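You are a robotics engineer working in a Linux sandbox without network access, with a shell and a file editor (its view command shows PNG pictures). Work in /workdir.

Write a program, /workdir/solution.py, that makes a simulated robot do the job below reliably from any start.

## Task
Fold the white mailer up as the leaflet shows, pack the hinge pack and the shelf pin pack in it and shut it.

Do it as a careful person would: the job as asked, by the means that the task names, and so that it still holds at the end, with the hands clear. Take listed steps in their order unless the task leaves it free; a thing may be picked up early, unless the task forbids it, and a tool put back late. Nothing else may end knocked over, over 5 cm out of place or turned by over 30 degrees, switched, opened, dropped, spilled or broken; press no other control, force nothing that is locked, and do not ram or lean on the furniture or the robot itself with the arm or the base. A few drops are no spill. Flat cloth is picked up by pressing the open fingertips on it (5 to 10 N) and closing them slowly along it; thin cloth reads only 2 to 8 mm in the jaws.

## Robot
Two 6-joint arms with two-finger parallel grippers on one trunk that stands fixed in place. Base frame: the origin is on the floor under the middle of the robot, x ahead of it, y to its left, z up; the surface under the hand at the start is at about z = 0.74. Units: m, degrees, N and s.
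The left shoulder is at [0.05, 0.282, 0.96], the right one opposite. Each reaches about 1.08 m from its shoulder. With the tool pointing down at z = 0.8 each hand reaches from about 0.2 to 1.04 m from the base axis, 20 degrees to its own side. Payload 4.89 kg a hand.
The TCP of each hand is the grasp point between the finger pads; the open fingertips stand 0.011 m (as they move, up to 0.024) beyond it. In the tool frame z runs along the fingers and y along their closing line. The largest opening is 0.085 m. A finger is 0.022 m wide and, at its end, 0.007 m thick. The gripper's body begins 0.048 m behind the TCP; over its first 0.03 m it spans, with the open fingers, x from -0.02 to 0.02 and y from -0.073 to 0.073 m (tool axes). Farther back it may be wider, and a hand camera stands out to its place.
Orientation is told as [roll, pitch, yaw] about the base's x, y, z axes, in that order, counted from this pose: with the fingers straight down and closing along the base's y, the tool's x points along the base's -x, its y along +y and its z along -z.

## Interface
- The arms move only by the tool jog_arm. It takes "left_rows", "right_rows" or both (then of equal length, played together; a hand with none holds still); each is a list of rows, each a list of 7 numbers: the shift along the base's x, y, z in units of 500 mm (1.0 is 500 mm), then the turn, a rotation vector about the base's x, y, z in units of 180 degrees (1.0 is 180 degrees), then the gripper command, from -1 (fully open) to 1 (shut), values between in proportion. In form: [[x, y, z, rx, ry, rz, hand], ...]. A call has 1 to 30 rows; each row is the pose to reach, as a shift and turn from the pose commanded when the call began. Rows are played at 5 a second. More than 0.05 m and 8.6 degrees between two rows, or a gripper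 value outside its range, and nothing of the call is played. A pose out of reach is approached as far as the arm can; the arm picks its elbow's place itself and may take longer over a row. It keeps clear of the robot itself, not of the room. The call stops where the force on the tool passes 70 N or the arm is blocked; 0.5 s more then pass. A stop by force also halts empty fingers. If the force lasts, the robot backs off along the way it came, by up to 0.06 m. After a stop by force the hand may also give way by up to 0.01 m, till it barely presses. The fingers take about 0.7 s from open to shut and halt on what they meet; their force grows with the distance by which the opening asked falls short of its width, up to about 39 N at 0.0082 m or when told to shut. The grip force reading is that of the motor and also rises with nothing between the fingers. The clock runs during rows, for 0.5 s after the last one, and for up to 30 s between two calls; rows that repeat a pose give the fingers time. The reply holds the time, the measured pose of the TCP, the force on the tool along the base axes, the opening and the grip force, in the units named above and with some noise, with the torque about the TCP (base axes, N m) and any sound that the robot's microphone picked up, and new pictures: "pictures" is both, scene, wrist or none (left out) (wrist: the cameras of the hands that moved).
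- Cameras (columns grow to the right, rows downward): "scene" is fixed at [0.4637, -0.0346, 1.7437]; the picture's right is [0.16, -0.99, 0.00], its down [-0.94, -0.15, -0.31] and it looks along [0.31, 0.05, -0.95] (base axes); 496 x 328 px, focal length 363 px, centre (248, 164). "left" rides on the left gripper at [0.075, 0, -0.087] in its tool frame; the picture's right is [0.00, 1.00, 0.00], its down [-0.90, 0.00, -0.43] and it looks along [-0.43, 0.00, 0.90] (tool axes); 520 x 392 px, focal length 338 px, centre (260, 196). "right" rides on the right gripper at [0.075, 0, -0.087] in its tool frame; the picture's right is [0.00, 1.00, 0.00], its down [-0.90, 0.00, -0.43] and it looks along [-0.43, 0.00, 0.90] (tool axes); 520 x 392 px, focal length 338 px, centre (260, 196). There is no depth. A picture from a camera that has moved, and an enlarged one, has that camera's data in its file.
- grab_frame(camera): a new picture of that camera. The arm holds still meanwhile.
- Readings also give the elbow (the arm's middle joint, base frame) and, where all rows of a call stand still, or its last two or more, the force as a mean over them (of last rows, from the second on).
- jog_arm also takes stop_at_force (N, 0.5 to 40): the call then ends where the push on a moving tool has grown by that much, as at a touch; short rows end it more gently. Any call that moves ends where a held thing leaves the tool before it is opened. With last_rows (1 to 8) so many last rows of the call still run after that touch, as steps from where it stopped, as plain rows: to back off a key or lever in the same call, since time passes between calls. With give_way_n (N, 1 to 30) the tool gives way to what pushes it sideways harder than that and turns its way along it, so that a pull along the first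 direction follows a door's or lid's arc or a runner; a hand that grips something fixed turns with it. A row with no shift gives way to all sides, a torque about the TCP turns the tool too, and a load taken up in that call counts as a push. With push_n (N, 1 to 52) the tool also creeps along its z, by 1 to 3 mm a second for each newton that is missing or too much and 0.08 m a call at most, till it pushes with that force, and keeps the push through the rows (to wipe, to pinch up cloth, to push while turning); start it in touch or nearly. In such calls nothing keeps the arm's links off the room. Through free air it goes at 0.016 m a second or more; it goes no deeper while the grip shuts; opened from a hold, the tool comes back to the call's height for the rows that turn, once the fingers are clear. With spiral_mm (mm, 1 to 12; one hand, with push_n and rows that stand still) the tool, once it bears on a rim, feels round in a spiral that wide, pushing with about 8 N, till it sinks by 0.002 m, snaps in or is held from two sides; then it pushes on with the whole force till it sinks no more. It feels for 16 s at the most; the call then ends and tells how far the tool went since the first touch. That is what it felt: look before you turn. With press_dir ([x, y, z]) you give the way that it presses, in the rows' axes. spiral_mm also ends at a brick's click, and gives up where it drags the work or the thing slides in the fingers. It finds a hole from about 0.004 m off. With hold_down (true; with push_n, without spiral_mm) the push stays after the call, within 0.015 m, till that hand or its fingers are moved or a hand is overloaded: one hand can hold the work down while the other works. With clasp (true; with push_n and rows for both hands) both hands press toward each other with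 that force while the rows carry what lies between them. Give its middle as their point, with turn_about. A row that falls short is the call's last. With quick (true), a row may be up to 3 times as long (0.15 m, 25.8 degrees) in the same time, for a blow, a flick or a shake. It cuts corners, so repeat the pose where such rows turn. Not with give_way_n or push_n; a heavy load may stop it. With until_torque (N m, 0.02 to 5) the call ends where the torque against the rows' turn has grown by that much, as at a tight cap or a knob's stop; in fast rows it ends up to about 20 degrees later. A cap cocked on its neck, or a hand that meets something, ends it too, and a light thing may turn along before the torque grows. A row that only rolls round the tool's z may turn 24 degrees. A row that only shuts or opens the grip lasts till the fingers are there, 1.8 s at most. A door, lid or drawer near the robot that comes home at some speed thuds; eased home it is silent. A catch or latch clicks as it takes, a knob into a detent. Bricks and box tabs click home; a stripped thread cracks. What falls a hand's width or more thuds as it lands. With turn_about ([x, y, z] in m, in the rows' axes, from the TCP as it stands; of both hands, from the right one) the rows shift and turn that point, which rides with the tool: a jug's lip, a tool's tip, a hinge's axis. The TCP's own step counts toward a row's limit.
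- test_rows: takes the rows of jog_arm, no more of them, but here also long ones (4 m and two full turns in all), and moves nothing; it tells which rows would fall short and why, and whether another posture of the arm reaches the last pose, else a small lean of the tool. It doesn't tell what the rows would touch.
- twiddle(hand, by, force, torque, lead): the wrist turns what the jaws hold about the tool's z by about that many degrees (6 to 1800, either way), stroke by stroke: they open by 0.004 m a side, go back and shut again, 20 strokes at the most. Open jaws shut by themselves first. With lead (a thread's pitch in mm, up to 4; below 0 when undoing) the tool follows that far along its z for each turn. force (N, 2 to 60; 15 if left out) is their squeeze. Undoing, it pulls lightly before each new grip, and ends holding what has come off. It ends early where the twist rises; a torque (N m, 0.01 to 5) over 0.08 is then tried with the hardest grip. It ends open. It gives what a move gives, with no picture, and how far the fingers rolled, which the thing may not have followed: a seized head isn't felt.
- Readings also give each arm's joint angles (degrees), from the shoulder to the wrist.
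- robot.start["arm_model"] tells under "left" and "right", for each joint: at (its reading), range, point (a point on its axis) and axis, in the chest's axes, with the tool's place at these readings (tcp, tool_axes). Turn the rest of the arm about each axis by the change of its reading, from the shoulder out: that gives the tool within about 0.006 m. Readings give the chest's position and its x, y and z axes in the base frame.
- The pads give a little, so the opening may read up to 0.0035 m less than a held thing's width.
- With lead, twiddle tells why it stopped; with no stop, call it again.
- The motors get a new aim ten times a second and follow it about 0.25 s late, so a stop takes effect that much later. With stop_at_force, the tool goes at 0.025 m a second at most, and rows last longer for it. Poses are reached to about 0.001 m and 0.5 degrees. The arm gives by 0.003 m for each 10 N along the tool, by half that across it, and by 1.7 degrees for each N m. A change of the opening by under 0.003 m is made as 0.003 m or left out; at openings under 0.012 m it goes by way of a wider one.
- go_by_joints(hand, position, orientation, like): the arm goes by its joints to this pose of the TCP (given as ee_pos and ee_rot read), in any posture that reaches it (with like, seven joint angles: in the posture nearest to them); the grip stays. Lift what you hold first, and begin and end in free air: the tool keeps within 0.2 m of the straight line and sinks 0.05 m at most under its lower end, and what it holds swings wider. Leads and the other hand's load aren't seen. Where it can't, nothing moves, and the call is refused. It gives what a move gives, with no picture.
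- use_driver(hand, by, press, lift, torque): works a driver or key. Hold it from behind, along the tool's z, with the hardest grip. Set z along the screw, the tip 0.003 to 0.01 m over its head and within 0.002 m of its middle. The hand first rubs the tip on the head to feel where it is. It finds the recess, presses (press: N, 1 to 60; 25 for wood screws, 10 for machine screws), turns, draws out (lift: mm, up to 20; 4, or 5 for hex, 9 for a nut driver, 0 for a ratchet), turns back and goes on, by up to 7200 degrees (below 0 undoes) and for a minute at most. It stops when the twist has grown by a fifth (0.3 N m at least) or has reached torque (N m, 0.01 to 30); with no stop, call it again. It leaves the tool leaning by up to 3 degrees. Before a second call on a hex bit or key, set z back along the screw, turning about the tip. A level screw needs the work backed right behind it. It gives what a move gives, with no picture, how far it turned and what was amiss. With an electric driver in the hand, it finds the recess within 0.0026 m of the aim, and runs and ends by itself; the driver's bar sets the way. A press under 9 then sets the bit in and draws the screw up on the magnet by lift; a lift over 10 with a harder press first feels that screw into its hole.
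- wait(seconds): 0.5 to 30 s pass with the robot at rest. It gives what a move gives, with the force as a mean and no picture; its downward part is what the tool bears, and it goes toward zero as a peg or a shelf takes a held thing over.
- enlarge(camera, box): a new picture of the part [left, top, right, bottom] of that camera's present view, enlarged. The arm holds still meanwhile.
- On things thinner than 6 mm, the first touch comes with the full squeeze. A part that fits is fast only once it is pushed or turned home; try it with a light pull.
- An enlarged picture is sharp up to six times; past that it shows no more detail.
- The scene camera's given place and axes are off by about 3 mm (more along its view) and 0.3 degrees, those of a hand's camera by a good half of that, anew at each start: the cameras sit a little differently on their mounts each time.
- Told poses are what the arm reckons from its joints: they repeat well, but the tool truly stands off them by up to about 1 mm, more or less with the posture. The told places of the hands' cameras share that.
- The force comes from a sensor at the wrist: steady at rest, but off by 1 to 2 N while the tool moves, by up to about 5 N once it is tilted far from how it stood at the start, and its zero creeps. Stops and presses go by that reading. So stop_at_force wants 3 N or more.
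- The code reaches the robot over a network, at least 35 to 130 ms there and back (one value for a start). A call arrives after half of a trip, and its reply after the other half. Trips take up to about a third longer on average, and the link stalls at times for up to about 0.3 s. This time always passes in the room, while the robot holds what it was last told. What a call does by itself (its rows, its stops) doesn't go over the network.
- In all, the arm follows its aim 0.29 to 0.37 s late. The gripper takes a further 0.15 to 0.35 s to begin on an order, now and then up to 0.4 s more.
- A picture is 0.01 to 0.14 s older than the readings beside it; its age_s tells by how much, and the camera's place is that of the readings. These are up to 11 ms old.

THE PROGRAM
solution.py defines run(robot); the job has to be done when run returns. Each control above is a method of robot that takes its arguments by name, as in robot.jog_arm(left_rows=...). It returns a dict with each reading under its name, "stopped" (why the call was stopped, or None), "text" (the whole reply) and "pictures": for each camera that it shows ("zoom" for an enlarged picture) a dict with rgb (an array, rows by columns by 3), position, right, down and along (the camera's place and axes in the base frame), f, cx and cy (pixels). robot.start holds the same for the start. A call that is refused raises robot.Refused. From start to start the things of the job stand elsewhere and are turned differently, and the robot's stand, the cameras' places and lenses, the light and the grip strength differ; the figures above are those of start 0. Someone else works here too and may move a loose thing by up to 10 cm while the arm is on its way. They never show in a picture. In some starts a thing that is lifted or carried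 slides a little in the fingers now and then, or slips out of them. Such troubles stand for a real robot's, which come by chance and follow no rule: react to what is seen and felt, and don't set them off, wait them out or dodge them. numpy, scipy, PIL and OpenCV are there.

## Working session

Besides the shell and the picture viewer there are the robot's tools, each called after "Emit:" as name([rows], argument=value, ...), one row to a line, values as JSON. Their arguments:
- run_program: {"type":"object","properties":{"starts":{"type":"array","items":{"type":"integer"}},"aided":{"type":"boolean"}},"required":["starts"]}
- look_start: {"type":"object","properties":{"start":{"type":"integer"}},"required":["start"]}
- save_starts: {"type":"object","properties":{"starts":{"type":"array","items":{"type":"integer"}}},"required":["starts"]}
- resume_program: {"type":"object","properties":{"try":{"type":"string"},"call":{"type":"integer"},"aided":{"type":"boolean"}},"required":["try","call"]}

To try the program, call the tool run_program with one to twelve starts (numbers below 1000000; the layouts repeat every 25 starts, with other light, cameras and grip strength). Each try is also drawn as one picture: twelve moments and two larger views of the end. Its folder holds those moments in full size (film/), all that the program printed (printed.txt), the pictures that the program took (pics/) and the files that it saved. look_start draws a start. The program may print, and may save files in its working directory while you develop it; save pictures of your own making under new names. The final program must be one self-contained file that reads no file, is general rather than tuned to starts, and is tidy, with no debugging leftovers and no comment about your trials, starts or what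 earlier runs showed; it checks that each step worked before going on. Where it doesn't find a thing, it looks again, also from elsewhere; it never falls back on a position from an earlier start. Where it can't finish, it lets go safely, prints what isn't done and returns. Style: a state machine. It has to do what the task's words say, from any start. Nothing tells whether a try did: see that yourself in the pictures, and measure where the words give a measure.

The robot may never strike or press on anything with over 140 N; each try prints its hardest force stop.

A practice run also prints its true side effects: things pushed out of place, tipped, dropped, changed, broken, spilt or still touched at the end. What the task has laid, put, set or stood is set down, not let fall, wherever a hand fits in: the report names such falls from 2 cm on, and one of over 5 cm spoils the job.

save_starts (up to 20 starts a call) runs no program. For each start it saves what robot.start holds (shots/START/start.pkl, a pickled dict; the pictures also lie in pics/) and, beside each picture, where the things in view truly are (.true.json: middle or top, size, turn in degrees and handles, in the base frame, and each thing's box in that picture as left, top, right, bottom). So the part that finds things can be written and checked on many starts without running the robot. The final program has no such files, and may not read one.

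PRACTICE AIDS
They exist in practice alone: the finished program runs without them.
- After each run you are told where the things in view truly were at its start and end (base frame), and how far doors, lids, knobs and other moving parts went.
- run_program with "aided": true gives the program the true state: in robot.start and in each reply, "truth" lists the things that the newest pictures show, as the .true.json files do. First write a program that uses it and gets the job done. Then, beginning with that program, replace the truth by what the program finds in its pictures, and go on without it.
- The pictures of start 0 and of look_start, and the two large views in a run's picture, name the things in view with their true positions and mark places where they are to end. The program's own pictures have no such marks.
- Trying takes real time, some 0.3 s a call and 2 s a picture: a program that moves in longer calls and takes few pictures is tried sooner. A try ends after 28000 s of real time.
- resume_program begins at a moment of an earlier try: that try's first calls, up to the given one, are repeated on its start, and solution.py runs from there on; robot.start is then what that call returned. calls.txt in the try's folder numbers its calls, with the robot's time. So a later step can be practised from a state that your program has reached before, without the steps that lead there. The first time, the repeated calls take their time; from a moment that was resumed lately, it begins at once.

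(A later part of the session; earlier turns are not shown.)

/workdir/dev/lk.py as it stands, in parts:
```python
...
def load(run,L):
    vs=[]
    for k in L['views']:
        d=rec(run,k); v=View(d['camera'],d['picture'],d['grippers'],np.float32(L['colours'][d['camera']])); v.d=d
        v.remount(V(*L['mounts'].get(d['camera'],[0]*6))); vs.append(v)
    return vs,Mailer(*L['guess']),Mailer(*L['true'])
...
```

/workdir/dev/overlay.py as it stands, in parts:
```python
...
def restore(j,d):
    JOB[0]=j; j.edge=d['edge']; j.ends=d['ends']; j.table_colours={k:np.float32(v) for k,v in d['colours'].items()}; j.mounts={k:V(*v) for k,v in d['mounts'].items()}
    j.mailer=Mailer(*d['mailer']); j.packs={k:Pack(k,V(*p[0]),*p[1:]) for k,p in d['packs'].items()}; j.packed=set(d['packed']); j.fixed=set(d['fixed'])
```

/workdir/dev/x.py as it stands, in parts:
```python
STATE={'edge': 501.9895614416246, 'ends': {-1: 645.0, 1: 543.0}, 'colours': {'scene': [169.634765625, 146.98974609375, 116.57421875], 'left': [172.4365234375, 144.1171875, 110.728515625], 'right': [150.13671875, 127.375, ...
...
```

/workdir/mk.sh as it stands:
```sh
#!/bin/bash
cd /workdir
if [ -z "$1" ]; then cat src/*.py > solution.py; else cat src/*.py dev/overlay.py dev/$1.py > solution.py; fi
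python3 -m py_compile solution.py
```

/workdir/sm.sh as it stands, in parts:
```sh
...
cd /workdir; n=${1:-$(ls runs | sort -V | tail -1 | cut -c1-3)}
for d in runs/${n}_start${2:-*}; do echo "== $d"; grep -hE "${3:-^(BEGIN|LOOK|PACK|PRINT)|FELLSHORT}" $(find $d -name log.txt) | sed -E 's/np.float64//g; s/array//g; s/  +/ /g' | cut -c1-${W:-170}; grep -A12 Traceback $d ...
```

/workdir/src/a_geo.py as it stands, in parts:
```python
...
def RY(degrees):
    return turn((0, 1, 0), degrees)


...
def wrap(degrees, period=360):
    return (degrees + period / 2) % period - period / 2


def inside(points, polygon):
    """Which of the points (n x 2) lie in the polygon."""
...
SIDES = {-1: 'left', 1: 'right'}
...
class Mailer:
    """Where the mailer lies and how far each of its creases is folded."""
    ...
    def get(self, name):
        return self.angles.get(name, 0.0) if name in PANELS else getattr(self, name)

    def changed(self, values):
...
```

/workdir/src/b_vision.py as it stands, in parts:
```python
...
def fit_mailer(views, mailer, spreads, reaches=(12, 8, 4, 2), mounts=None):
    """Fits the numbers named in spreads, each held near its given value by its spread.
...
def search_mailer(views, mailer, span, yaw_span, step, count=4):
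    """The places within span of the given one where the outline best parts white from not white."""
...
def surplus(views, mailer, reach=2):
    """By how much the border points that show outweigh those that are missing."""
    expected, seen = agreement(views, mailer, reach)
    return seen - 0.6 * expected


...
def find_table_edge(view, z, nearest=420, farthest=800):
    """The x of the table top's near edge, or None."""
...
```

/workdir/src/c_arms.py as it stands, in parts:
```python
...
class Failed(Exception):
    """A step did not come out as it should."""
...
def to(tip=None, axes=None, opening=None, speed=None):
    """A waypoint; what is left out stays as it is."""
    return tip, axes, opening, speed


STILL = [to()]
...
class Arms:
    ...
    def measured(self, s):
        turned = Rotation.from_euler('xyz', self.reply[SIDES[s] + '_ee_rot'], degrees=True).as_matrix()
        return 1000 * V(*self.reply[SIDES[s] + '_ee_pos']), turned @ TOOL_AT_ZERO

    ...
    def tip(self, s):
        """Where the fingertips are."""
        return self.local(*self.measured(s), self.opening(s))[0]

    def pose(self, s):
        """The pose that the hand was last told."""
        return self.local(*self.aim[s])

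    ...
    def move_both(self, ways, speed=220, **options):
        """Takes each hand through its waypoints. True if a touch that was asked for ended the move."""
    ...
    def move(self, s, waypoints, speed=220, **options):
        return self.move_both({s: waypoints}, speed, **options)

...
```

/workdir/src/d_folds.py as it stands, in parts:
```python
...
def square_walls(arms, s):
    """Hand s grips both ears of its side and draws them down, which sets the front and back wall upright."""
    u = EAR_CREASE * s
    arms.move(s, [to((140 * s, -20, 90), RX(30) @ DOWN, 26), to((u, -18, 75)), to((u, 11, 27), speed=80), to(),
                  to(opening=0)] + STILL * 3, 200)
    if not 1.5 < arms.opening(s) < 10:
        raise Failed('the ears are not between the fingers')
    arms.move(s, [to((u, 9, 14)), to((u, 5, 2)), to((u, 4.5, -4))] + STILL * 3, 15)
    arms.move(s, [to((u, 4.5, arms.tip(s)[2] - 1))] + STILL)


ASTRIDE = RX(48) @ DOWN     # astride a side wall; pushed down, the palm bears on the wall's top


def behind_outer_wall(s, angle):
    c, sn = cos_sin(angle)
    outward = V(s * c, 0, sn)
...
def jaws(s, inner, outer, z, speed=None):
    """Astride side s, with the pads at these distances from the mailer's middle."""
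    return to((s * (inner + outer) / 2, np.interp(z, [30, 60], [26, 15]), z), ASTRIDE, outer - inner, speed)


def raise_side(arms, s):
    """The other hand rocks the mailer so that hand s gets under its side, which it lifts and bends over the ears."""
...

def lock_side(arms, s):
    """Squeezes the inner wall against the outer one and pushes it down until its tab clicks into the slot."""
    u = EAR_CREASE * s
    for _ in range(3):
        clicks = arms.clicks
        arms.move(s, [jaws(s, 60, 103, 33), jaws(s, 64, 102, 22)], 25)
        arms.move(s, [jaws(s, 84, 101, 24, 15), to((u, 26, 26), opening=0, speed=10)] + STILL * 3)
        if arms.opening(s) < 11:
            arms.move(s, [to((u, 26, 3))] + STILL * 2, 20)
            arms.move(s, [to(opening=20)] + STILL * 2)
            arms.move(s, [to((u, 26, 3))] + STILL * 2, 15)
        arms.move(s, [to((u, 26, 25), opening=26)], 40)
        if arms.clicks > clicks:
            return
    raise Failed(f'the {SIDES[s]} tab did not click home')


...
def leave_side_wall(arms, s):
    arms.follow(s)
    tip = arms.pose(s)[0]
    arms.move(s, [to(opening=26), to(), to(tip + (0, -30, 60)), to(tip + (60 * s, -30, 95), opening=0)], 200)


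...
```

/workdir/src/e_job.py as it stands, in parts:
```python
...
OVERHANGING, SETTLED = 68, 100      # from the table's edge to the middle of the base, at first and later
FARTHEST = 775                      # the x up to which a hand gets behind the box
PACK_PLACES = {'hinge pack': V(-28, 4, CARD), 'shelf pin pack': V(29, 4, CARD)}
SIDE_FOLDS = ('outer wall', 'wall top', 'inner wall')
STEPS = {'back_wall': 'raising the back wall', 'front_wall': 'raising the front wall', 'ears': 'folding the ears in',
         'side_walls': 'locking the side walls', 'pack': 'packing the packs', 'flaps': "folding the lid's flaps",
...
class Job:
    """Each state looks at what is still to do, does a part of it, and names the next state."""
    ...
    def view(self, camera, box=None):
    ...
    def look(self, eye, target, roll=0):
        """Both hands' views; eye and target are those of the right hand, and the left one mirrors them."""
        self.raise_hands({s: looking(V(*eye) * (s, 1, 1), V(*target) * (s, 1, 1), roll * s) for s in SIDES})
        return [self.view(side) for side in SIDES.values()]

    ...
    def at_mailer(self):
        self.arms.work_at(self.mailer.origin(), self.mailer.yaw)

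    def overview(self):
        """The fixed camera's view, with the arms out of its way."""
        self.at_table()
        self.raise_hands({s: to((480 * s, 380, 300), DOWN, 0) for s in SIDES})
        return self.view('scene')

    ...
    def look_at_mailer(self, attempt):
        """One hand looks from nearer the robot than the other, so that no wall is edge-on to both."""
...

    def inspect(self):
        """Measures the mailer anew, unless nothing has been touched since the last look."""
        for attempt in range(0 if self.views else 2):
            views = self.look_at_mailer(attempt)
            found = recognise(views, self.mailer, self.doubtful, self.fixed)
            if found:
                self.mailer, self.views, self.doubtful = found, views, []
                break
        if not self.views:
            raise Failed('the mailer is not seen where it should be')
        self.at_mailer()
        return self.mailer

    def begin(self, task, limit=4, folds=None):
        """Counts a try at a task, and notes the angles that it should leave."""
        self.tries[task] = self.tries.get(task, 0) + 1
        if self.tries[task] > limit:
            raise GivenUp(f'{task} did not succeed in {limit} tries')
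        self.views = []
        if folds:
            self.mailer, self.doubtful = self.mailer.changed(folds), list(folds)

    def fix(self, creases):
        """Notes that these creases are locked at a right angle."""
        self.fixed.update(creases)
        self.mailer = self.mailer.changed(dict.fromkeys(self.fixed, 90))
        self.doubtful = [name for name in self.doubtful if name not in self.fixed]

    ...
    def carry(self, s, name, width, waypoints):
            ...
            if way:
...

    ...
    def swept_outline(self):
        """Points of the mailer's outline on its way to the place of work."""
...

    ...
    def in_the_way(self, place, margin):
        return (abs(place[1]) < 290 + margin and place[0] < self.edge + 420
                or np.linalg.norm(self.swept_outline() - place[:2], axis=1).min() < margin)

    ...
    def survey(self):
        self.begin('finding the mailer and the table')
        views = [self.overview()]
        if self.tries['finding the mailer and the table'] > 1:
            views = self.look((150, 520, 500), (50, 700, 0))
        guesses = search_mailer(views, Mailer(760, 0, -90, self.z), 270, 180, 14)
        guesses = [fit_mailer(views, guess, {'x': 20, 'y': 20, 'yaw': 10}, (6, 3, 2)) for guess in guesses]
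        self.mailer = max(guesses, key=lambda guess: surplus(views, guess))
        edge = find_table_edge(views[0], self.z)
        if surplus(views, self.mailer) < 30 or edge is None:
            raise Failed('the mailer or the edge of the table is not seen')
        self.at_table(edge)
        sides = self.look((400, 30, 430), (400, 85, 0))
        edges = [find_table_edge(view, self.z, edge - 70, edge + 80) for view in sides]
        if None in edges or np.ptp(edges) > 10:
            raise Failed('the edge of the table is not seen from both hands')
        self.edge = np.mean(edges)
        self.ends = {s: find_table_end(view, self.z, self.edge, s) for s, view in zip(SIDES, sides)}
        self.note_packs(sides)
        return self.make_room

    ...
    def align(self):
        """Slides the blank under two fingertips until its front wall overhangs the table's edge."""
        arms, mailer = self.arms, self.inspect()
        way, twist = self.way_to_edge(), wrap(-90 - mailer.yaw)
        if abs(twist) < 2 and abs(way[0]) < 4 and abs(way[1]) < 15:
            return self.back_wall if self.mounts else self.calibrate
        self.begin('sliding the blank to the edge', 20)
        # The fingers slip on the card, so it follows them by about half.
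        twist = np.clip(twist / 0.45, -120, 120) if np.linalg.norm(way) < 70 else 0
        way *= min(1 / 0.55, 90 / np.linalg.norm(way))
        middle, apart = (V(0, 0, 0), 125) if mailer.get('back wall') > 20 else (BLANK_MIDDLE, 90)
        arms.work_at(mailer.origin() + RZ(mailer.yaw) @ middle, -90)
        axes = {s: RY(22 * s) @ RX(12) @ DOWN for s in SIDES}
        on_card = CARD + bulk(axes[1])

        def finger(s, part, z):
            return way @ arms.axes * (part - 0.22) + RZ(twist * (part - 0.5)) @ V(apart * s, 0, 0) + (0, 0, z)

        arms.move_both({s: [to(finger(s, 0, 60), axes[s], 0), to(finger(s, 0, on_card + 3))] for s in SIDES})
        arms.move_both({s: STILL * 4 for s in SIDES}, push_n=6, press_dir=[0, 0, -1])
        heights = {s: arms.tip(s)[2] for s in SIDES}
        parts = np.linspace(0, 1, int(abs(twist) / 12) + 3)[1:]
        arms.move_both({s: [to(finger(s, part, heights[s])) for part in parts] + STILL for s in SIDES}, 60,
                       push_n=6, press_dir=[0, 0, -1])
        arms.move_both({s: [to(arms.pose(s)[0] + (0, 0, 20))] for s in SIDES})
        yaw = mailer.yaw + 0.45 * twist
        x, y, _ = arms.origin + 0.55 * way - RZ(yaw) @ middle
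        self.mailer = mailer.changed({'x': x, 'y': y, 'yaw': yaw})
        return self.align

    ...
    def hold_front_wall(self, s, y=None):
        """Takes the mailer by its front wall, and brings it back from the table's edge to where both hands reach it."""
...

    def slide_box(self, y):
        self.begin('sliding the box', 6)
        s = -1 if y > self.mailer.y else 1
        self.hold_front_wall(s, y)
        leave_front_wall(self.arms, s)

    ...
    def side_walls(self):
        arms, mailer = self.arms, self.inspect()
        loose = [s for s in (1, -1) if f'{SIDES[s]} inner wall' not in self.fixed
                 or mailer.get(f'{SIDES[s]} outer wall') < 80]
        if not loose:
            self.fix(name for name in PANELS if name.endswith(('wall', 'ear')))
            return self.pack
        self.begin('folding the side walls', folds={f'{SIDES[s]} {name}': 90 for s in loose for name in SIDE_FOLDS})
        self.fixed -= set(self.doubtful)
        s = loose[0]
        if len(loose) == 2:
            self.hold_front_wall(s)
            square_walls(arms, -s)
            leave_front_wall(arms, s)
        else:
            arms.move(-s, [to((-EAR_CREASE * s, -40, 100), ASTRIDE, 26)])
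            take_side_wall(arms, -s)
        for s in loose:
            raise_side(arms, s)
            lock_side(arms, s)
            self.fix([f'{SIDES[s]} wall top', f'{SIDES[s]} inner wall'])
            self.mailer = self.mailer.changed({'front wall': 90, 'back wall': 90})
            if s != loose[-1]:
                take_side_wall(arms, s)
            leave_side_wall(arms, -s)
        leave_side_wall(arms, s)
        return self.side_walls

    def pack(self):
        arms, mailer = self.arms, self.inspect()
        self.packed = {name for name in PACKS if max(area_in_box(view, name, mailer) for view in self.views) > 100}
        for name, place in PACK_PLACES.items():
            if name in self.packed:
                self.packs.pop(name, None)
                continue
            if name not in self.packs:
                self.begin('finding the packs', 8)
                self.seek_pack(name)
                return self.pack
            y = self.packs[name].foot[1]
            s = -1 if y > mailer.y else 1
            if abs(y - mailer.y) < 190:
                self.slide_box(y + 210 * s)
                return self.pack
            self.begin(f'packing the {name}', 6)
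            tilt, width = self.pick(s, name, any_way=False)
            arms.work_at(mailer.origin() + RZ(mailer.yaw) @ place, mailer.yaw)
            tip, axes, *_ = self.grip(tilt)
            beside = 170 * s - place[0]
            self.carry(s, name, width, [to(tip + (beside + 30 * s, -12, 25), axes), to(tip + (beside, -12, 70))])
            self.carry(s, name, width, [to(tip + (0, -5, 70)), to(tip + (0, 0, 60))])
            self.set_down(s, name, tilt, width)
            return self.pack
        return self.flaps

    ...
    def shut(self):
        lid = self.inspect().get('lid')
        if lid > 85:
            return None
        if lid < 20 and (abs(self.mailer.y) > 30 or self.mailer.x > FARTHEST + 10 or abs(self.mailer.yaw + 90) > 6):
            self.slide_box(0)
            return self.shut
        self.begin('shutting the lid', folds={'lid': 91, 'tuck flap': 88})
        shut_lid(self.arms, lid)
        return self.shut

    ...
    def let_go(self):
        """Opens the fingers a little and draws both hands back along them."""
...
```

```bash
cd /workdir && for n in 14 7; do grep -E "ears:|<ears|hold_front_wall|fold_ear" $(find runs/046_start$n -name log.txt) | head -23 | sed -E 's/np.float64//g; s/array//g; s/  +/ /g; s/<(ears|hold_front_wall):[0-9]+//; s/ (llw|rlw|tf|lid|row|low|lwt|rwt|liw|riw)=-?[01]\b//g' | cut -c1-165; done
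```

```text
[123 221s take_front_wall:773] l:-44.9,-61.3,70.2 F 0.4,0.3,-0.6 w32.4 r:170.7,-20.3,150.6 F -1.2,1.1,1.3 w0.0 | bw=74 fw=79 lbe=-1 lfe=-1 rfe=-1 @1,-1,1 y-90
[124 224s take_front_wall:774] l:-29.6,-56.9,25.9 F 0.2,0.8,-0.8 w32.4 | bw=74 fw=79 lbe=-1 lfe=-1 rfe=-1 @1,-1,1 y-90
[125 226s take_front_wall:777] l:-29.7,-51.2,26.3 F 0.3,-0.3,-0.8 w2.7 | bw=74 fw=90 lbe=-1 lfe=-1 rfe=-1 @1,0,2 y-90
[126 228s take_front_wall:781] l:-30.3,-51.4,26.0 F 0.2,0.5,0.9 w2.7 r:170.4,-19.9,150.6 F -0.8,1.2,0.5 w0.0 | bw=73 fw=90 lbe=-1 lfe=-1 rfe=-1 @1,-0,2 y-90
[127 230s fold_ear:800] r:125.4,73.5,12.6 F -0.6,1.3,0.6 w0.0 | bw=72 fw=90 lbe=-1 lfe=-1 rbe=2 rfe=-1 @-0,-0,2 y-90
[128 233s fold_ear:801] r:65.4,36.4,23.0 F 0.9,1.2,1.8 w0.0 | bw=71 fw=90 lfe=-1 rbe=160 rfe=-1 @-0,1,2 y-90
[129 236s fold_ear:802] | bw=71 fw=90 lfe=-1 rbe=160 rfe=-1 @-0,1,1 y-90
[130 238s fold_ear:804] r:185.2,-0.4,60.1 F -0.4,1.2,0.7 w0.0 | bw=71 fw=90 lbe=-1 lfe=-1 rbe=90 rfe=-1 @1,-0,2 y-90
[131 240s fold_ear:800] r:125.8,-70.8,18.0 F -0.0,1.3,0.5 w0.0 | bw=71 fw=90 lbe=-1 lfe=-1 rbe=90 rfe=-1 @1,-0,2 y-90
[132 243s fold_ear:801] r:65.3,-30.0,18.0 F -0.3,1.9,1.2 w0.0 | bw=71 fw=90 lbe=-1 lfe=-1 rbe=90 rfe=164 @1,-0,1 y-90
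[133 246s fold_ear:802] | bw=70 fw=90 lbe=-1 lfe=-1 rbe=90 rfe=164 @1,-0,2 y-90
[134 248s fold_ear:804] r:185.3,-0.7,60.2 F -1.0,1.1,0.7 w0.0 | bw=70 fw=90 lbe=-1 lfe=-1 rbe=90 rfe=92 @1,-0,2 y-90
[135 252s leave_front_wall:786] l:-109.9,-51.7,109.4 F 0.1,0.6,-0.8 w0.0 | lbe=-1 lfe=-1 rbe=90 rfe=92 @1,2,1 y-90
[139 261s take_front_wall:773] l:-169.9,-19.9,150.7 F 0.1,0.5,-0.7 w0.0 r:45.5,-61.4,70.1 F -0.1,0.9,1.1 w32.4 | bw=70 fw=79 lfe=-1 rbe=90 rfe=92 @0,-1,1 y-90
[140 263s take_front_wall:774] r:29.7,-57.4,26.5 F -0.2,0.6,0.5 w32.4 | bw=70 fw=79 lfe=-1 rbe=90 rfe=92 @0,-1,1 y-90
[141 266s take_front_wall:777] r:30.1,-52.2,26.8 F -0.4,-0.0,0.9 w2.7 | bw=70 fw=90 lfe=-1 rbe=90 rfe=92 @0,-1,2 y-90
[142 267s take_front_wall:781] l:-170.1,-19.3,150.5 F 0.2,0.3,-1.1 w0.0 r:30.1,-51.2,26.3 F 0.0,0.0,5.9 w2.7 | bw=70 fw=90 lfe=-1 rbe=90 rfe=92 @0,1,1 y-91
[143 269s fold_ear:800] l:-125.4,74.6,10.4 F -0.6,0.4,-1.1 w0.0 | bw=70 fw=90 lbe=2 lfe=-1 rbe=90 rfe=92 @0,1,1 y-90
[144 272s fold_ear:801] l:-65.0,37.5,23.6 F -0.8,-0.5,-0.7 w0.0 r:30.2,-51.0,26.2 F -1.7,-0.0,6.8 w2.7 | bw=70 fw=90 lbe=161 lfe=-1 rbe=90 rfe=92 @0,1,2 y-91
[145 275s fold_ear:802] | bw=69 fw=90 lbe=160 lfe=-1 rbe=90 rfe=92 @0,1,1 y-91
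[146 278s fold_ear:804] l:-185.2,0.2,60.9 F 0.3,0.3,-1.2 w0.0 r:30.0,-51.5,26.2 F -1.1,-0.8,9.0 w2.7 | bw=68 fw=90 lbe=90 lfe=-1 rbe=90 rfe=92 @0,-0,2 y-91
[147 280s fold_ear:800] l:-125.7,-71.4,17.7 F -1.0,0.6,-1.5 w0.0 r:30.2,-51.4,26.1 F -0.8,-0.9,10.0 w2.7 | bw=69 fw=90 lbe=90 lfe=-1 rbe=90 rfe=92 @0,-0,2 y-90
[148 283s fold_ear:801] l:-65.5,-29.5,18.2 F -0.9,1.4,-0.6 w0.0 | bw=69 fw=90 lbe=90 lfe=164 rbe=90 rfe=92 @1,-0,1 y-90
[90 154s take_front_wall:773] l:-44.3,-62.9,70.0 F -0.0,0.2,-0.4 w32.0 r:169.8,-20.6,150.5 F 2.5,-2.6,0.6 w0.0 | bw=75 fw=78 lbe=-1 lfe=-0 rfe=-0 @0,0,1 y-91
[91 156s take_front_wall:774] l:-29.7,-58.1,25.3 F -0.3,0.3,0.2 w32.0 | bw=75 fw=78 lbe=-1 lfe=-0 rfe=-0 @0,0,1 y-91
[92 159s take_front_wall:777] l:-30.1,-51.2,26.0 F 0.6,0.1,-0.3 w2.9 | bw=74 fw=90 lbe=-1 lfe=-0 rfe=-0 @-2,0,2 y-91
[93 160s take_front_wall:781] l:-29.9,-51.6,25.5 F 0.5,-0.7,2.2 w2.9 r:169.5,-20.5,150.5 F 3.1,-2.8,0.6 w0.0 | bw=74 fw=90 lbe=-1 lfe=-0 rfe=-0 @-1,-0,1 y-91
[94 162s fold_ear:800] r:125.6,73.4,12.6 F 3.4,-2.5,0.9 w0.0 | bw=74 fw=90 lbe=-1 lfe=-0 rfe=-0 @-1,-0,1 y-91
[95 166s fold_ear:801] r:65.1,35.3,22.7 F 3.4,-3.0,1.4 w0.0 | bw=72 fw=90 lfe=-0 rbe=160 rfe=-0 @-1,1,1 y-90
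[96 168s fold_ear:802] | bw=72 fw=90 lfe=-0 rbe=160 rfe=-0 @-1,1,1 y-90
[97 171s fold_ear:804] r:184.6,-0.5,60.6 F 2.9,-2.1,0.7 w0.0 | bw=72 fw=90 lbe=-1 lfe=-0 rbe=90 rfe=-0 @-1,-0,1 y-90
[98 173s fold_ear:800] r:124.6,-72.3,18.2 F 3.3,-2.7,1.1 w0.0 | bw=72 fw=90 lbe=-1 lfe=-0 rbe=90 rfe=-0 @-1,-0,1 y-91
[99 176s fold_ear:801] r:65.0,-30.8,18.3 F 3.4,-1.9,1.3 w0.0 | bw=72 fw=90 lbe=-1 lfe=-0 rbe=90 rfe=166 @-2,-0,1 y-90
[100 178s fold_ear:802] | bw=72 fw=90 lbe=-1 lfe=-0 rbe=90 rfe=165 @-1,-0,1 y-91
[101 181s fold_ear:804] r:184.4,-0.5,60.7 F 2.3,-2.9,0.6 w0.0 | bw=72 fw=90 lbe=-1 lfe=-0 rbe=90 rfe=92 @-1,-0,1 y-91
[102 185s leave_front_wall:786] l:-109.7,-51.3,109.5 F 0.2,0.3,-0.8 w0.0 | lbe=-1 lfe=-0 rbe=90 rfe=92 @-1,1,1 y-91
[106 193s take_front_wall:773] l:-169.2,-19.6,150.0 F -0.1,0.8,-0.3 w0.0 r:44.7,-62.4,70.5 F 1.3,-1.1,0.8 w32.3 | bw=72 fw=79 lfe=-0 rbe=90 rfe=92 @-0,1,1 y-91
[107 196s take_front_wall:774] r:29.3,-58.5,26.6 F 1.0,-1.4,1.0 w32.3 | bw=72 fw=79 lfe=-0 rbe=90 rfe=92 @-0,1,1 y-91
[108 198s take_front_wall:777] r:30.1,-51.9,27.0 F 1.3,-1.4,1.2 w2.9 | bw=72 fw=90 lfe=-0 rbe=90 rfe=92 @-0,-0,2 y-91
[109 200s take_front_wall:781] l:-169.3,-19.8,150.0 F -0.2,0.9,-0.3 w0.0 r:30.1,-52.1,26.9 F 1.2,-2.4,5.7 w2.9 | bw=72 fw=90 lfe=-0 rbe=90 rfe=92 @-0,-0,1 y-91
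[110 202s fold_ear:800] l:-125.4,74.4,10.5 F -0.5,1.2,-0.1 w0.0 | bw=72 fw=90 lbe=1 lfe=-0 rbe=90 rfe=92 @-0,-0,1 y-91
[111 205s fold_ear:801] l:-64.7,36.9,22.7 F -0.3,-0.1,0.1 w0.0 | bw=72 fw=90 lbe=162 lfe=-0 rbe=90 rfe=92 @-0,1,1 y-91
[112 208s fold_ear:802] | bw=72 fw=90 lbe=162 lfe=-0 rbe=90 rfe=92 @-0,1,1 y-91
[113 210s fold_ear:804] l:-184.5,-0.4,59.2 F 0.2,0.9,-0.7 w0.0 | bw=71 fw=90 lbe=92 lfe=-0 rbe=90 rfe=92 @-0,-0,1 y-91
[114 212s fold_ear:800] l:-124.9,-72.1,17.5 F -0.3,1.1,-0.3 w0.0 | bw=71 fw=90 lbe=92 lfe=-0 rbe=90 rfe=92 @-1,-0,1 y-91
[115 215s fold_ear:801] l:-65.5,-29.8,17.1 F -0.8,1.6,-0.3 w0.0 | bw=71 fw=90 lbe=92 lfe=167 rbe=90 rfe=92 @-0,1,1 y-91
```

```bash
cd /workdir && for L in $(find runs/04* -name log.txt); do grep -H -B1 "passed its" $L | sed -E 's/np.float64//g; s/array//g; s/  +/ /g; s/runs.//; s/.log.txt//' | cut -c1-215; done; grep -c "BEGIN sliding the blank" $(find runs/04* -name log.txt) | tr '\n' ' '; ls runs/046_start14; sed -n 44,49p runs/046_start14/calls.txt | cut -c1-400
```

```text
043_start21-[42 51s align:1225<work:1396] l:-93.5,18.9,5.7 F 0.4,-1.2,6.2 w0.0 r:86.4,19.0,4.9 F 0.1,-1.3,5.7 w0.0 | @-31,31,1 y134
043_start21:[43 53s align:1228<work:1396] l:-88.3,-8.5,7.0 F -1.8,1.5,-1.1 w0.0 r:93.2,-8.8,6.3 F 0.2,-0.9,-0.2 w0.0 | fw=1 lbe=1 llw=1 rbe=0 rfe=1 @-26,7,2 y133 STOP stopped in row 4 (left hand): the force on the t
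043_start21:PRINT In "align", a move was stopped: stopped in row 4 (left hand): the force on the tool passed its limit at 70 N (the readings are from after the stop); the commanded pose is now the measured one.
043_start37-[42 56s align:1225<work:1396] l:-27.1,86.5,5.6 F -0.7,-0.6,5.4 w0.0 r:62.8,-69.8,5.2 F 1.2,-2.3,5.5 w0.0 | @-6,44,1 y96
043_start37:[43 58s align:1228<work:1396] l:-85.5,40.7,6.9 F 0.2,-0.5,0.1 w0.0 r:62.5,-3.6,6.3 F 0.6,-2.1,1.8 w0.0 | lbe=1 llw=1 @-36,45,2 y109 STOP stopped in row 9 (right hand): the force on the tool passed its li
043_start37:PRINT In "align", a move was stopped: stopped in row 9 (right hand): the force on the tool passed its limit at 70 N (the readings are from after the stop); the commanded pose is now the measured one.
046_start14-[47 64s align:1247<work:1446] l:-48.5,95.3,5.3 F 0.5,-0.8,6.3 w0.0 r:39.9,-59.8,5.8 F -0.0,-0.5,6.1 w0.0 | @-21,39,1 y115
046_start14:[48 67s align:1250<work:1446] l:-84.4,-8.7,7.3 F -2.1,-1.1,3.2 w7.6 r:95.1,-10.1,6.4 F 0.2,0.4,2.0 w0.0 | lbe=0 llw=1 rbe=1 row=0 @-23,21,1 y132 STOP stopped in row 13 (left hand): the force on the tool 
046_start14:PRINT In "align", a move was stopped: stopped in row 13 (left hand): the force on the tool passed its limit at 70 N (the readings are from after the stop); the commanded pose is now the measured one.
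runs/041_start28/log.txt:0 runs/041_start36/log.txt:0 runs/041_start51/log.txt:0 runs/041_start7/log.txt:0 runs/042_start30/log.txt:5 runs/042_start32/log.txt:2 runs/042_start37/log.txt:7 runs/043_start19/log.txt:10 runs/043_start21/log.txt:6 runs/043_start37/log.txt:8 runs/043_start4/log.txt:6 runs/043_start7/log.txt:3 runs/043_start9/log.txt:7 runs/044_start21/log.txt:1 runs/045_start7/log.txt:0 runs/046_start13/log.txt:3 runs/046_start14/log.txt:8 runs/046_start18/log.txt:4 runs/046_start37/log.txt:7 runs/046_start7/log.txt:3 runs/046_start9/log.txt:7 calls.txt
film
film.png
log.txt
looks.txt
pics
printed.txt
solution.py
state000.txt
state005.txt
state020.txt
state038.txt
state045.txt
state053.txt
state060.txt
state067.txt
state074.txt
state081.txt
state088.txt
state098.txt
state111.txt
state122.txt
state138.txt
state154.txt
v001.pkl
v002.pkl
v003.pkl
v004.pkl
v005.pkl
v006.pkl
v007.pkl
v008.pkl
v009.pkl
v010.pkl
v011.pkl
v012.pkl
v013.pkl
v014.pkl
v015.pkl
v016.pkl
v017.pkl
v018.pkl
v019.pkl
v020.pkl
v021.pkl
v022.pkl
v023.pkl
v024.pkl
v025.pkl
v026.pkl
v027.pkl
v028.pkl
v029.pkl
v030.pkl
v031.pkl
v032.pkl
v033.pkl
v034.pkl
v035.pkl
v036.pkl
v037.pkl
v038.pkl
v039.pkl
v040.pkl
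v041.pkl
v042.pkl
v043.pkl
v044.pkl
v045.pkl
v046.pkl
v047.pkl
v048.pkl
v049.pkl
v050.pkl
v051.pkl
v052.pkl
v053.pkl
v054.pkl
v055.pkl
v056.pkl
v057.pkl
v058.pkl
v059.pkl
v060.pkl
v061.pkl
v062.pkl
v063.pkl
v064.pkl
v065.pkl
v066.pkl
v067.pkl
v068.pkl
v069.pkl
v070.pkl
v071.pkl
v072.pkl
v073.pkl
v074.pkl
v075.pkl
v076.pkl
v077.pkl
v078.pkl
v079.pkl
v080.pkl
v081.pkl
v082.pkl
v083.pkl
v084.pkl
v085.pkl
v086.pkl
v087.pkl
v088.pkl
v089.pkl
44 58.6 s grab_frame
45 58.7 s grab_frame
46 62.3 s jog_arm
47 63.8 s jog_arm
48 66.9 s jog_arm
49 69.9 s jog_arm
```

```bash
cd /workdir && python3 - <<'EOF'
p='src/d_folds.py'; s=open(p).read()
s=s.replace("""    arms.move(s, [to((u, 9, 14)), to((u, 5, 2)), to((u, 4.5, -4))] + STILL * 3, 15)
    arms.move(s, [to((u, 4.5, arms.tip(s)[2] - 1))] + STILL)
""","""    arms.move(s, [to((u, 9, 14)), to((u, 5, 2)), to((u, 4.5, -4))] + STILL * 3, 15)
    # The front ear has to slide between the pads, which takes more of a push where the grip is strong.
    missing = arms.tip(s)[2] - 9
    if missing > 1.5:
        arms.move(s, [to((u, 4, -4 - min(missing + 1, 10)))] + STILL * 4, 10)
    arms.move(s, [to((u, 4.5, arms.tip(s)[2] - 1))] + STILL)
    if arms.tip(s)[2] > 14:
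        raise Failed('the back wall did not come upright')
""")
open(p,'w').write(s)
EOF
cat > dev/x1.py <<'EOF'
def run(robot):
    job=Job(robot); restore(job,STATE); arms=job.arms
    job.mailer=job.mailer.changed({'x':min(job.edge+SETTLED,FARTHEST)}); job.at_mailer()
    arms.aim={1:(*arms.measured(1),26),-1:(*arms.measured(-1),0)}
    s=1
    arms.move(s,[jaws(s,57,125,40,30)]+STILL)
    arms.move(s,[jaws(s,57,125,110,40)]+STILL)
    job.view('right'); job.view('left')
    arms.move(s,[to(opening=85)]+STILL)
    leave_side_wall(arms,-1)
    job.look_at_mailer(0)
EOF
(echo "STATE=$(cat runs/046_start14/state154.txt)"; cat dev/x1.py) > dev/x.py; ./mk.sh x; cat runs/046_start14/state154.txt | cut -c1-100
```

```text
{'edge': 604.2269744567295, 'ends': {-1: 594.0, 1: 597.0}, 'colours': {'scene': [151.2900390625, 111
```

Emit:
resume_program(try="046_start14", call=187, aided=true)

```text
start 14: the program ran to its end; ended at 385 s after 9 calls; force stops 1, the hardest at 70 N; side effects: none; picture: runs/047_start14/film.png
truly, at the start (base frame, m): white mailer middle [0.871, 0.059, 0.741], turned 116.0 degrees; hinge pack middle [0.863, 0.273, 0.749], turned 118.0 degrees; white mailer inside top [0.868, 0.057, 0.743], turned 116.0 degrees; shelf pin pack middle [0.832, -0.308, 0.749], turned 62.0 degrees; white mailer right inner wall middle [0.79, 0.223, 0.741], turned to 0.0 degrees (shut 90.0, open 0.0); white mailer right wall top middle [0.802, 0.197, 0.741], turned to -0.0 degrees (shut 90.0, open 0.0); white mailer right back ear middle [0.751, 0.13, 0.741], turned to 0.0 degrees (shut 90.0, open 0.0); white mailer right outer wall middle [0.816, 0.171, 0.741], turned to -0.0 degrees (shut 90.0, open 0.0); white mailer tuck flap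 middle [0.668, -0.042, 0.741], turned to -0.0 degrees (shut 90.0, open 0.0); white mailer right lid wing middle [0.685, 0.085, 0.741], turned to 0.0 degrees (shut 90.0, open 0.0); white mailer right front ear middle [0.888, 0.198, 0.741], turned to -0.0 degrees (shut 90.0, open 0.0); white mailer left lid wing middle [0.779, -0.105, 0.741], turned to 0.0 degrees (shut 90.0, open 0.0); white mailer lid middle [0.733, -0.01, 0.741], turned to -0.0 degrees (shut 90.0, open 0.0); white mailer back wall middle [0.801, 0.024, 0.741], turned to -0.0 degrees (shut 90.0, open 0.0)
truly, at the end (base frame, m): white mailer middle [0.703, 0.001, 0.741], turned -91.0 degrees; hinge pack middle [0.711, 0.385, 0.749], turned 180.0 degrees; white mailer inside top [0.707, 0.0, 0.743], turned -91.0 degrees; shelf pin pack middle [0.708, -0.385, 0.749], turned 0.0 degrees; white mailer tuck flap middle [0.788, -0.001, 0.914], turned to -0.9 degrees (shut 90.0, open 0.0); white mailer right lid wing middle [0.772, -0.107, 0.843], turned to 0.6 degrees (shut 90.0, open 0.0); white mailer lid middle [0.774, -0.001, 0.843], turned to 0.2 degrees (shut 90.0, open 0.0); white mailer right inner wall middle [0.701, -0.106, 0.798], turned to 71.1 degrees (shut 90.0, open 0.0); white mailer right wall top middle [0.701, -0.13, 0.787], turned to 39.0 degrees (shut 90.0, open 0.0); white mailer right front ear middle [0.667, -0.094, 0.77], turned to 89.7 degrees (shut 90.0, open 0.0); white mailer right back ear middle [0.736, -0.096, 0.77], turned to 86.4 degrees (shut 90.0, open 0.0); white mailer right outer wall middle [0.701, -0.114, 0.763], turned to 52.1 degrees (shut 90.0, open 0.0); white mailer left lid wing middle [0.775, 0.105, 0.843], turned to 0.7 degrees (shut 90.0, open 0.0);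 white mailer front wall middle [0.646, 0.001, 0.767], turned to 79.0 degrees (shut 90.0, open 0.0); white mailer left front ear middle [0.67, 0.096, 0.77], turned to 89.9 degrees (shut 90.0, open 0.0); white mailer back wall middle [0.759, 0.0, 0.768], turned to 79.0 degrees (shut 90.0, open 0.0)
truly, parts that move: white mailer right inner wall turns from 90 (shut) to 0 (open) degrees: 0 at the start, 0 to 120.9 on the way, 71.1 at the end; white mailer right wall top turns from 90 (shut) to 0 (open) degrees: -0 at the start, -0 to 68.6 on the way, 39 at the end; white mailer right back ear turns from 90 (shut) to 0 (open) degrees: 0 at the start, -6.3 to 160.5 on the way, 86.4 at the end; white mailer right outer wall turns from 90 (shut) to 0 (open) degrees: -0 at the start, -0.1 to 90.5 on the way, 52.1 at the end; white mailer tuck flap turns from 90 (shut) to 0 (open) degrees: -0 at the start, -4.9 to 0.3 on the way, -0.9 at the end; white mailer right lid wing turns from 90 (shut) to 0 (open) degrees: 0 at the start, 0 to 1.3 on the way, 0.6 at the end; white mailer right front ear turns from 90 (shut) to 0 (open) degrees: -0 at the start, -1.4 to 163.9 on the way, 89.7 at the end; white mailer left lid wing turns from 90 (shut) to 0 (open) degrees: 0 at the start, 0 to 0.9 on the way, 0.7 at the end
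```

```bash
cd /workdir && cat > cl.sh <<'EOF'
#!/bin/bash
# condensed log lines from stdin
sed -E 's/np.float64//g; s/array//g; s/  +/ /g; s/<[a-z_<>]+:[0-9]+\]/]/; s/ (llw|rlw|tf|lid|row|low|lwt|rwt|liw|riw|lbe|lfe|rbe|rfe)=-?[01]\b//g; s/ (lbe|lfe|rbe|rfe)=(88|89|90|91|92)\b//g' | cut -c1-${W:-170}
EOF
chmod +x cl.sh; cat runs/047_start14/log.txt | ./cl.sh; ls runs/047_start14/pics; python3 - <<'EOF'
import pickle,cv2,numpy as np
ims=[pickle.load(open(f'/workdir/runs/047_start14/v00{i}.pkl','rb'))['picture']['rgb'][...,::-1] for i in (1,3,4)]
cv2.imwrite('/workdir/pics/m.png',np.hstack(ims))
EOF
```

```text
[1 375s run:1561] r:91.8,22.3,41.1 F -1.6,-0.2,0.3 w68.9 | riw=84 row=83 rwt=45 @1,-1,2 y-91
[2 377s run:1562] r:92.0,14.7,111.1 F -0.4,-0.8,0.2 w68.9 | rbe=86 riw=71 row=52 rwt=39 @1,-1,2 y-91
[5 379s run:1564] r:91.7,15.4,110.7 F -0.6,-1.1,0.4 w85.3 | rbe=86 riw=71 row=52 rwt=39 @1,-1,2 y-91
[6 382s leave_side_wall:888] l:-155.3,-25.4,112.4 F 0.4,-0.3,-1.4 w0.0 | bw=79 rbe=86 riw=71 row=52 rwt=39 @-0,-1,1 y-91
[7 385s raise_hands:1004] l:-94.5,-136.7,287.0 F 1.0,0.0,-1.2 w0.0 r:91.2,-33.0,286.1 F -0.8,0.1,0.9 w0.0 | bw=79 fw=79 rbe=86 riw=71 row=52 rwt=39 @-0,-1,1 y-91
228_right.json
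228_right.png
229_left.json
229_left.png
234_left.json
234_left.png
235_right.json
235_right.png
```

View /workdir/pics/m.png

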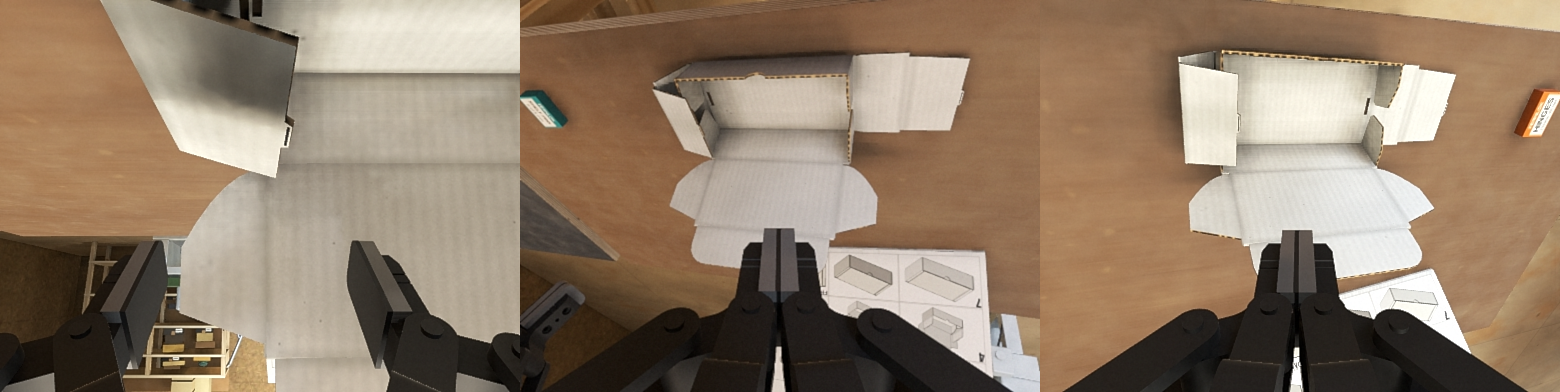

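```bash
cd /workdir && python3 - <<'EOF'
p='src/d_folds.py'; s=open(p).read()
s=s.replace('''def lock_side(arms, s):''','''def catch_side(arms, s):
    """Gets astride a side that has sprung back: the lower finger sets it upright, the higher one comes down inside."""
    arms.move(s, [to((150 * s, -5, 110), RY(30 * s) @ ASTRIDE, 70), to((122 * s, 18, 75))])
    arms.move(s, [to((118 * s, 20, 55)), to((76 * s, 20, 55)), jaws(s, 57, 109, 47)], 40)


def lock_side(arms, s):''')
s=s.replace("""            return
    raise Failed(f'the {SIDES[s]} tab did not click home')""","""            return
    arms.move(s, [jaws(s, 57, 125, 40), jaws(s, 57, 125, 110)], 35)
    raise Failed(f'the {SIDES[s]} tab did not click home')""")
open(p,'w').write(s)

p='src/e_job.py'; s=open(p).read()
s=s.replace("""SIDE_FOLDS = ('outer wall', 'wall top', 'inner wall')
""","""SPRUNG_SIDE = {'outer wall': 52, 'wall top': 50, 'inner wall': 68}      # bent over, but not locked
""")
s=s.replace('''    def inspect(self):
        """Measures the mailer anew, unless nothing has been touched since the last look."""
''','''    def find_mailer(self, views, mailer):
        """Searches the whole table for a mailer that is folded like the given one."""
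        guesses = search_mailer(views, mailer.changed({'x': 760, 'y': 0, 'yaw': -90}), 300, 180, 14)
        guesses = [fit_mailer(views, guess, {'x': 20, 'y': 20, 'yaw': 10}, (6, 3, 2)) for guess in guesses]
        best = max(guesses, key=lambda guess: surplus(views, guess))
        if surplus(views, best) < 10:
            raise Failed('the mailer is not seen on the table')
        self.mailer = best

    def inspect(self):
        """Measures the mailer anew, unless nothing has been touched since the last look."""
''')
s=s.replace("""        if not self.views:
            raise Failed('the mailer is not seen where it should be')
""","""        if not self.views:
            self.begin('finding the mailer')
            self.find_mailer([self.overview()], self.mailer)
            return self.inspect()
""")
s=s.replace("""        self.views = []
        if folds:
            self.mailer, self.doubtful = self.mailer.changed(folds), list(folds)
""","""        self.views = []
        if folds:
            self.expect(folds)

    def expect(self, folds):
        self.mailer = self.mailer.changed(folds)
        self.doubtful = list(dict.fromkeys([*self.doubtful, *folds]))
        self.fixed -= set(folds)
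""")
s=s.replace("""        guesses = search_mailer(views, Mailer(760, 0, -90, self.z), 270, 180, 14)
        guesses = [fit_mailer(views, guess, {'x': 20, 'y': 20, 'yaw': 10}, (6, 3, 2)) for guess in guesses]
        self.mailer = max(guesses, key=lambda guess: surplus(views, guess))
        edge = find_table_edge(views[0], self.z)
        if surplus(views, self.mailer) < 30 or edge is None:
            raise Failed('the mailer or the edge of the table is not seen')
""","""        self.find_mailer(views, Mailer(0, 0, 0, self.z))
        edge = find_table_edge(views[0], self.z)
        if edge is None:
            raise Failed('the edge of the table is not seen')
""")
s=s.replace("""        return (abs(place[1]) < 290 + margin and place[0] < self.edge + 420
                or np.linalg.norm(self.swept_outline() - place[:2], axis=1).min() < margin)""",
"""        return abs(place[1]) < 290 + margin or np.linalg.norm(self.swept_outline() - place[:2], axis=1).min() < margin""")
s=s.replace("""        arms.move_both({s: [to(finger(s, part, heights[s])) for part in parts] + STILL for s in SIDES}, 60,
                       push_n=6, press_dir=[0, 0, -1])""","""        arms.move_both({s: [to(finger(s, part, heights[s])) for part in parts] + STILL for s in SIDES}, 60,
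                       push_n=6, press_dir=[0, 0, -1], stop_at_force=25)""")
s=s.replace("""        self.begin('folding the side walls', folds={f'{SIDES[s]} {name}': 90 for s in loose for name in SIDE_FOLDS})
        self.fixed -= set(self.doubtful)
        s = loose[0]
        if len(loose) == 2:
            self.hold_front_wall(s)""","""        self.begin('folding the side walls')
        s = loose[0]
        if len(loose) == 2:
            self.hold_front_wall(s)
            self.expect({'back wall': 80})""")
s=s.replace("""            raise_side(arms, s)
            lock_side(arms, s)
            self.fix([f'{SIDES[s]} wall top', f'{SIDES[s]} inner wall'])
            self.mailer = self.mailer.changed({'front wall': 90, 'back wall': 90})
""","""            outer, top, inner = folds = [f'{SIDES[s]} {name}' for name in SPRUNG_SIDE]
            self.expect(dict(zip(folds, SPRUNG_SIDE.values())))
            (catch_side if mailer.get(outer) > 25 else raise_side)(arms, s)
            lock_side(arms, s)
            self.expect({outer: 90, 'front wall': 90, 'back wall': 90})
            self.fix([top, inner])
""")
s=s.replace("""            if abs(y - mailer.y) < 190:
                self.slide_box(y + 210 * s)
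                return self.pack
""","""            short_of_room = s * (np.clip(y + 290 * s, -200, 200) - mailer.y)
            if short_of_room > 15 or not self.settled():
                self.slide_box(mailer.y + s * max(short_of_room, 0))
                return self.pack
""")
s=s.replace("""            self.carry(s, name, width, [to(tip + (beside + 30 * s, -12, 25), axes), to(tip + (beside, -12, 70))])
""","""            clear_of_the_wing = to(tip + (arms.pose(s)[0][0], -12, 25), axes)
            self.carry(s, name, width, [clear_of_the_wing, to(tip + (beside + 25 * s, -12, 25)), to(tip + (beside, -12, 70))])
""")
s=s.replace("""        if lid < 20 and (abs(self.mailer.y) > 30 or self.mailer.x > FARTHEST + 10 or abs(self.mailer.yaw + 90) > 6):""",
"""        if lid < 20 and (abs(self.mailer.y) > 30 or not self.settled()):""")
s=s.replace("""    def slide_box(self, y):""","""    def settled(self):
        return -20 < self.mailer.x - min(self.edge + SETTLED, FARTHEST) < 10 and abs(wrap(self.mailer.yaw + 90)) < 7

    def slide_box(self, y):""")
open(p,'w').write(s)
EOF
cat > dev/x1.py <<'EOF'
def run(robot):
    job=Job(robot); restore(job,STATE); arms=job.arms
    job.mailer=job.mailer.changed({'x':min(job.edge+SETTLED,FARTHEST)}); job.at_mailer()
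    arms.aim={1:(*arms.measured(1),26),-1:(*arms.measured(-1),0)}
    s=1
    arms.move(s, [jaws(s, 57, 125, 40), jaws(s, 57, 125, 110)], 35)
    job.expect({'back wall':80}); job.expect({'right '+k:v for k,v in SPRUNG_SIDE.items()})
    job.let_go()
    job.side_walls()
    job.side_walls()
EOF
(echo "STATE=$(cat runs/046_start14/state154.txt)"; cat dev/x1.py) > dev/x.py; ./mk.sh x
```

```text
(no output)
```

Emit:
resume_program(try="046_start14", call=187, aided=true)

```text
start 14: the program crashed; ended at 457 s after 33 calls; force stops 0; side effects: mailer left front ear is still touched; mailer left back ear is still touched; picture: runs/048_start14/film.png
truly, at the start (base frame, m): white mailer middle [0.871, 0.059, 0.741], turned 116.0 degrees; hinge pack middle [0.863, 0.273, 0.749], turned 118.0 degrees; white mailer inside top [0.868, 0.057, 0.743], turned 116.0 degrees; shelf pin pack middle [0.832, -0.308, 0.749], turned 62.0 degrees; white mailer right inner wall middle [0.79, 0.223, 0.741], turned to 0.0 degrees (shut 90.0, open 0.0); white mailer right wall top middle [0.802, 0.197, 0.741], turned to -0.0 degrees (shut 90.0, open 0.0); white mailer right back ear middle [0.751, 0.13, 0.741], turned to 0.0 degrees (shut 90.0, open 0.0); white mailer right outer wall middle [0.816, 0.171, 0.741], turned to -0.0 degrees (shut 90.0, open 0.0); white mailer tuck flap middle [0.668, -0.042, 0.741], turned to -0.0 degrees (shut 90.0, open 0.0); white mailer right lid wing middle [0.685, 0.085, 0.741], turned to 0.0 degrees (shut 90.0, open 0.0); white mailer right front ear middle [0.888, 0.198, 0.741], turned to -0.0 degrees (shut 90.0, open 0.0); white mailer left lid wing middle [0.779, -0.105, 0.741], turned to 0.0 degrees (shut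 90.0, open 0.0); white mailer lid middle [0.733, -0.01, 0.741], turned to -0.0 degrees (shut 90.0, open 0.0); white mailer back wall middle [0.801, 0.024, 0.741], turned to -0.0 degrees (shut 90.0, open 0.0)
truly, at the end (base frame, m): white mailer middle [0.704, 0.001, 0.742], turned -91.0 degrees; hinge pack middle [0.711, 0.385, 0.749], turned 180.0 degrees; white mailer inside top [0.708, 0.001, 0.743], turned -91.0 degrees; shelf pin pack middle [0.708, -0.385, 0.749], turned 0.0 degrees; white mailer left front ear middle [0.677, 0.096, 0.766], turned to 90.0 degrees (shut 90.0, open 0.0); white mailer left back ear middle [0.734, 0.095, 0.766], turned to 90.0 degrees (shut 90.0, open 0.0); white mailer left outer wall middle [0.706, 0.126, 0.742], turned to 0.7 degrees (shut 90.0, open 0.0); white mailer right lid wing middle [0.755, -0.106, 0.845], turned to 0.2 degrees (shut 90.0, open 0.0); white mailer right inner wall middle [0.702, -0.107, 0.798], turned to 80.5 degrees (shut 90.0, open 0.0); white mailer left wall top middle [0.707, 0.156, 0.742], turned to 1.1 degrees (shut 90.0, open 0.0); white mailer right wall top middle [0.702, -0.131, 0.787], turned to 28.6 degrees (shut 90.0, open 0.0); white mailer left inner wall middle [0.707, 0.185, 0.743], turned to 0.7 degrees (shut 90.0, open 0.0); white mailer left lid wing middle [0.759, 0.106, 0.845], turned to 0.7 degrees (shut 90.0, open 0.0); white mailer right back ear middle [0.731, -0.095, 0.766], turned to 88.9 degrees (shut 90.0, open 0.0); white mailer right front ear middle [0.674, -0.094, 0.766], turned to 89.0 degrees (shut 90.0, open 0.0); white mailer right outer wall middle [0.702, -0.114, 0.763], turned to 52.2 degrees (shut 90.0, open 0.0)
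truly, parts that move: white mailer right inner wall turns from 90 (shut) to 0 (open) degrees: 0 at the start, 0 to 134.2 on the way, 80.5 at the end; white mailer right wall top turns from 90 (shut) to 0 (open) degrees: -0 at the start, -0 to 61.3 on the way, 28.6 at the end; white mailer right back ear turns from 90 (shut) to 0 (open) degrees: 0 at the start, 0 to 90.3 on the way, 88.9 at the end; white mailer right outer wall turns from 90 (shut) to 0 (open) degrees: -0 at the start, -0 to 90.6 on the way, 52.2 at the end; white mailer tuck flap turns from 90 (shut) to 0 (open) degrees: -0 at the start, -0.9 to -0 on the way, -0.9 at the end; white mailer right lid wing turns from 90 (shut) to 0 (open) degrees: 0 at the start, -1.4 to 14.6 on the way, 0.2 at the end; white mailer right front ear turns from 90 (shut) to 0 (open) degrees: -0 at the start, -0 to 90.3 on the way, 89 at the end; white mailer left lid wing turns from 90 (shut) to 0 (open) degrees: 0 at the start, 0 to 0.7 on the way, 0.7 at the end
Traceback (most recent call last):
  File "solution.py", line 1591, in run
    job.side_walls()
    ~~~~~~~~~~~~~~^^
  File "solution.py", line 1375, in side_walls
    lock_side(arms, s)
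    ~~~~~~~~~^^^^^^^^^
  File "solution.py", line 883, in lock_side
    raise Failed(f'the {SIDES[s]} tab did not click home')
<run_path>.Failed: the right tab did not click home
```

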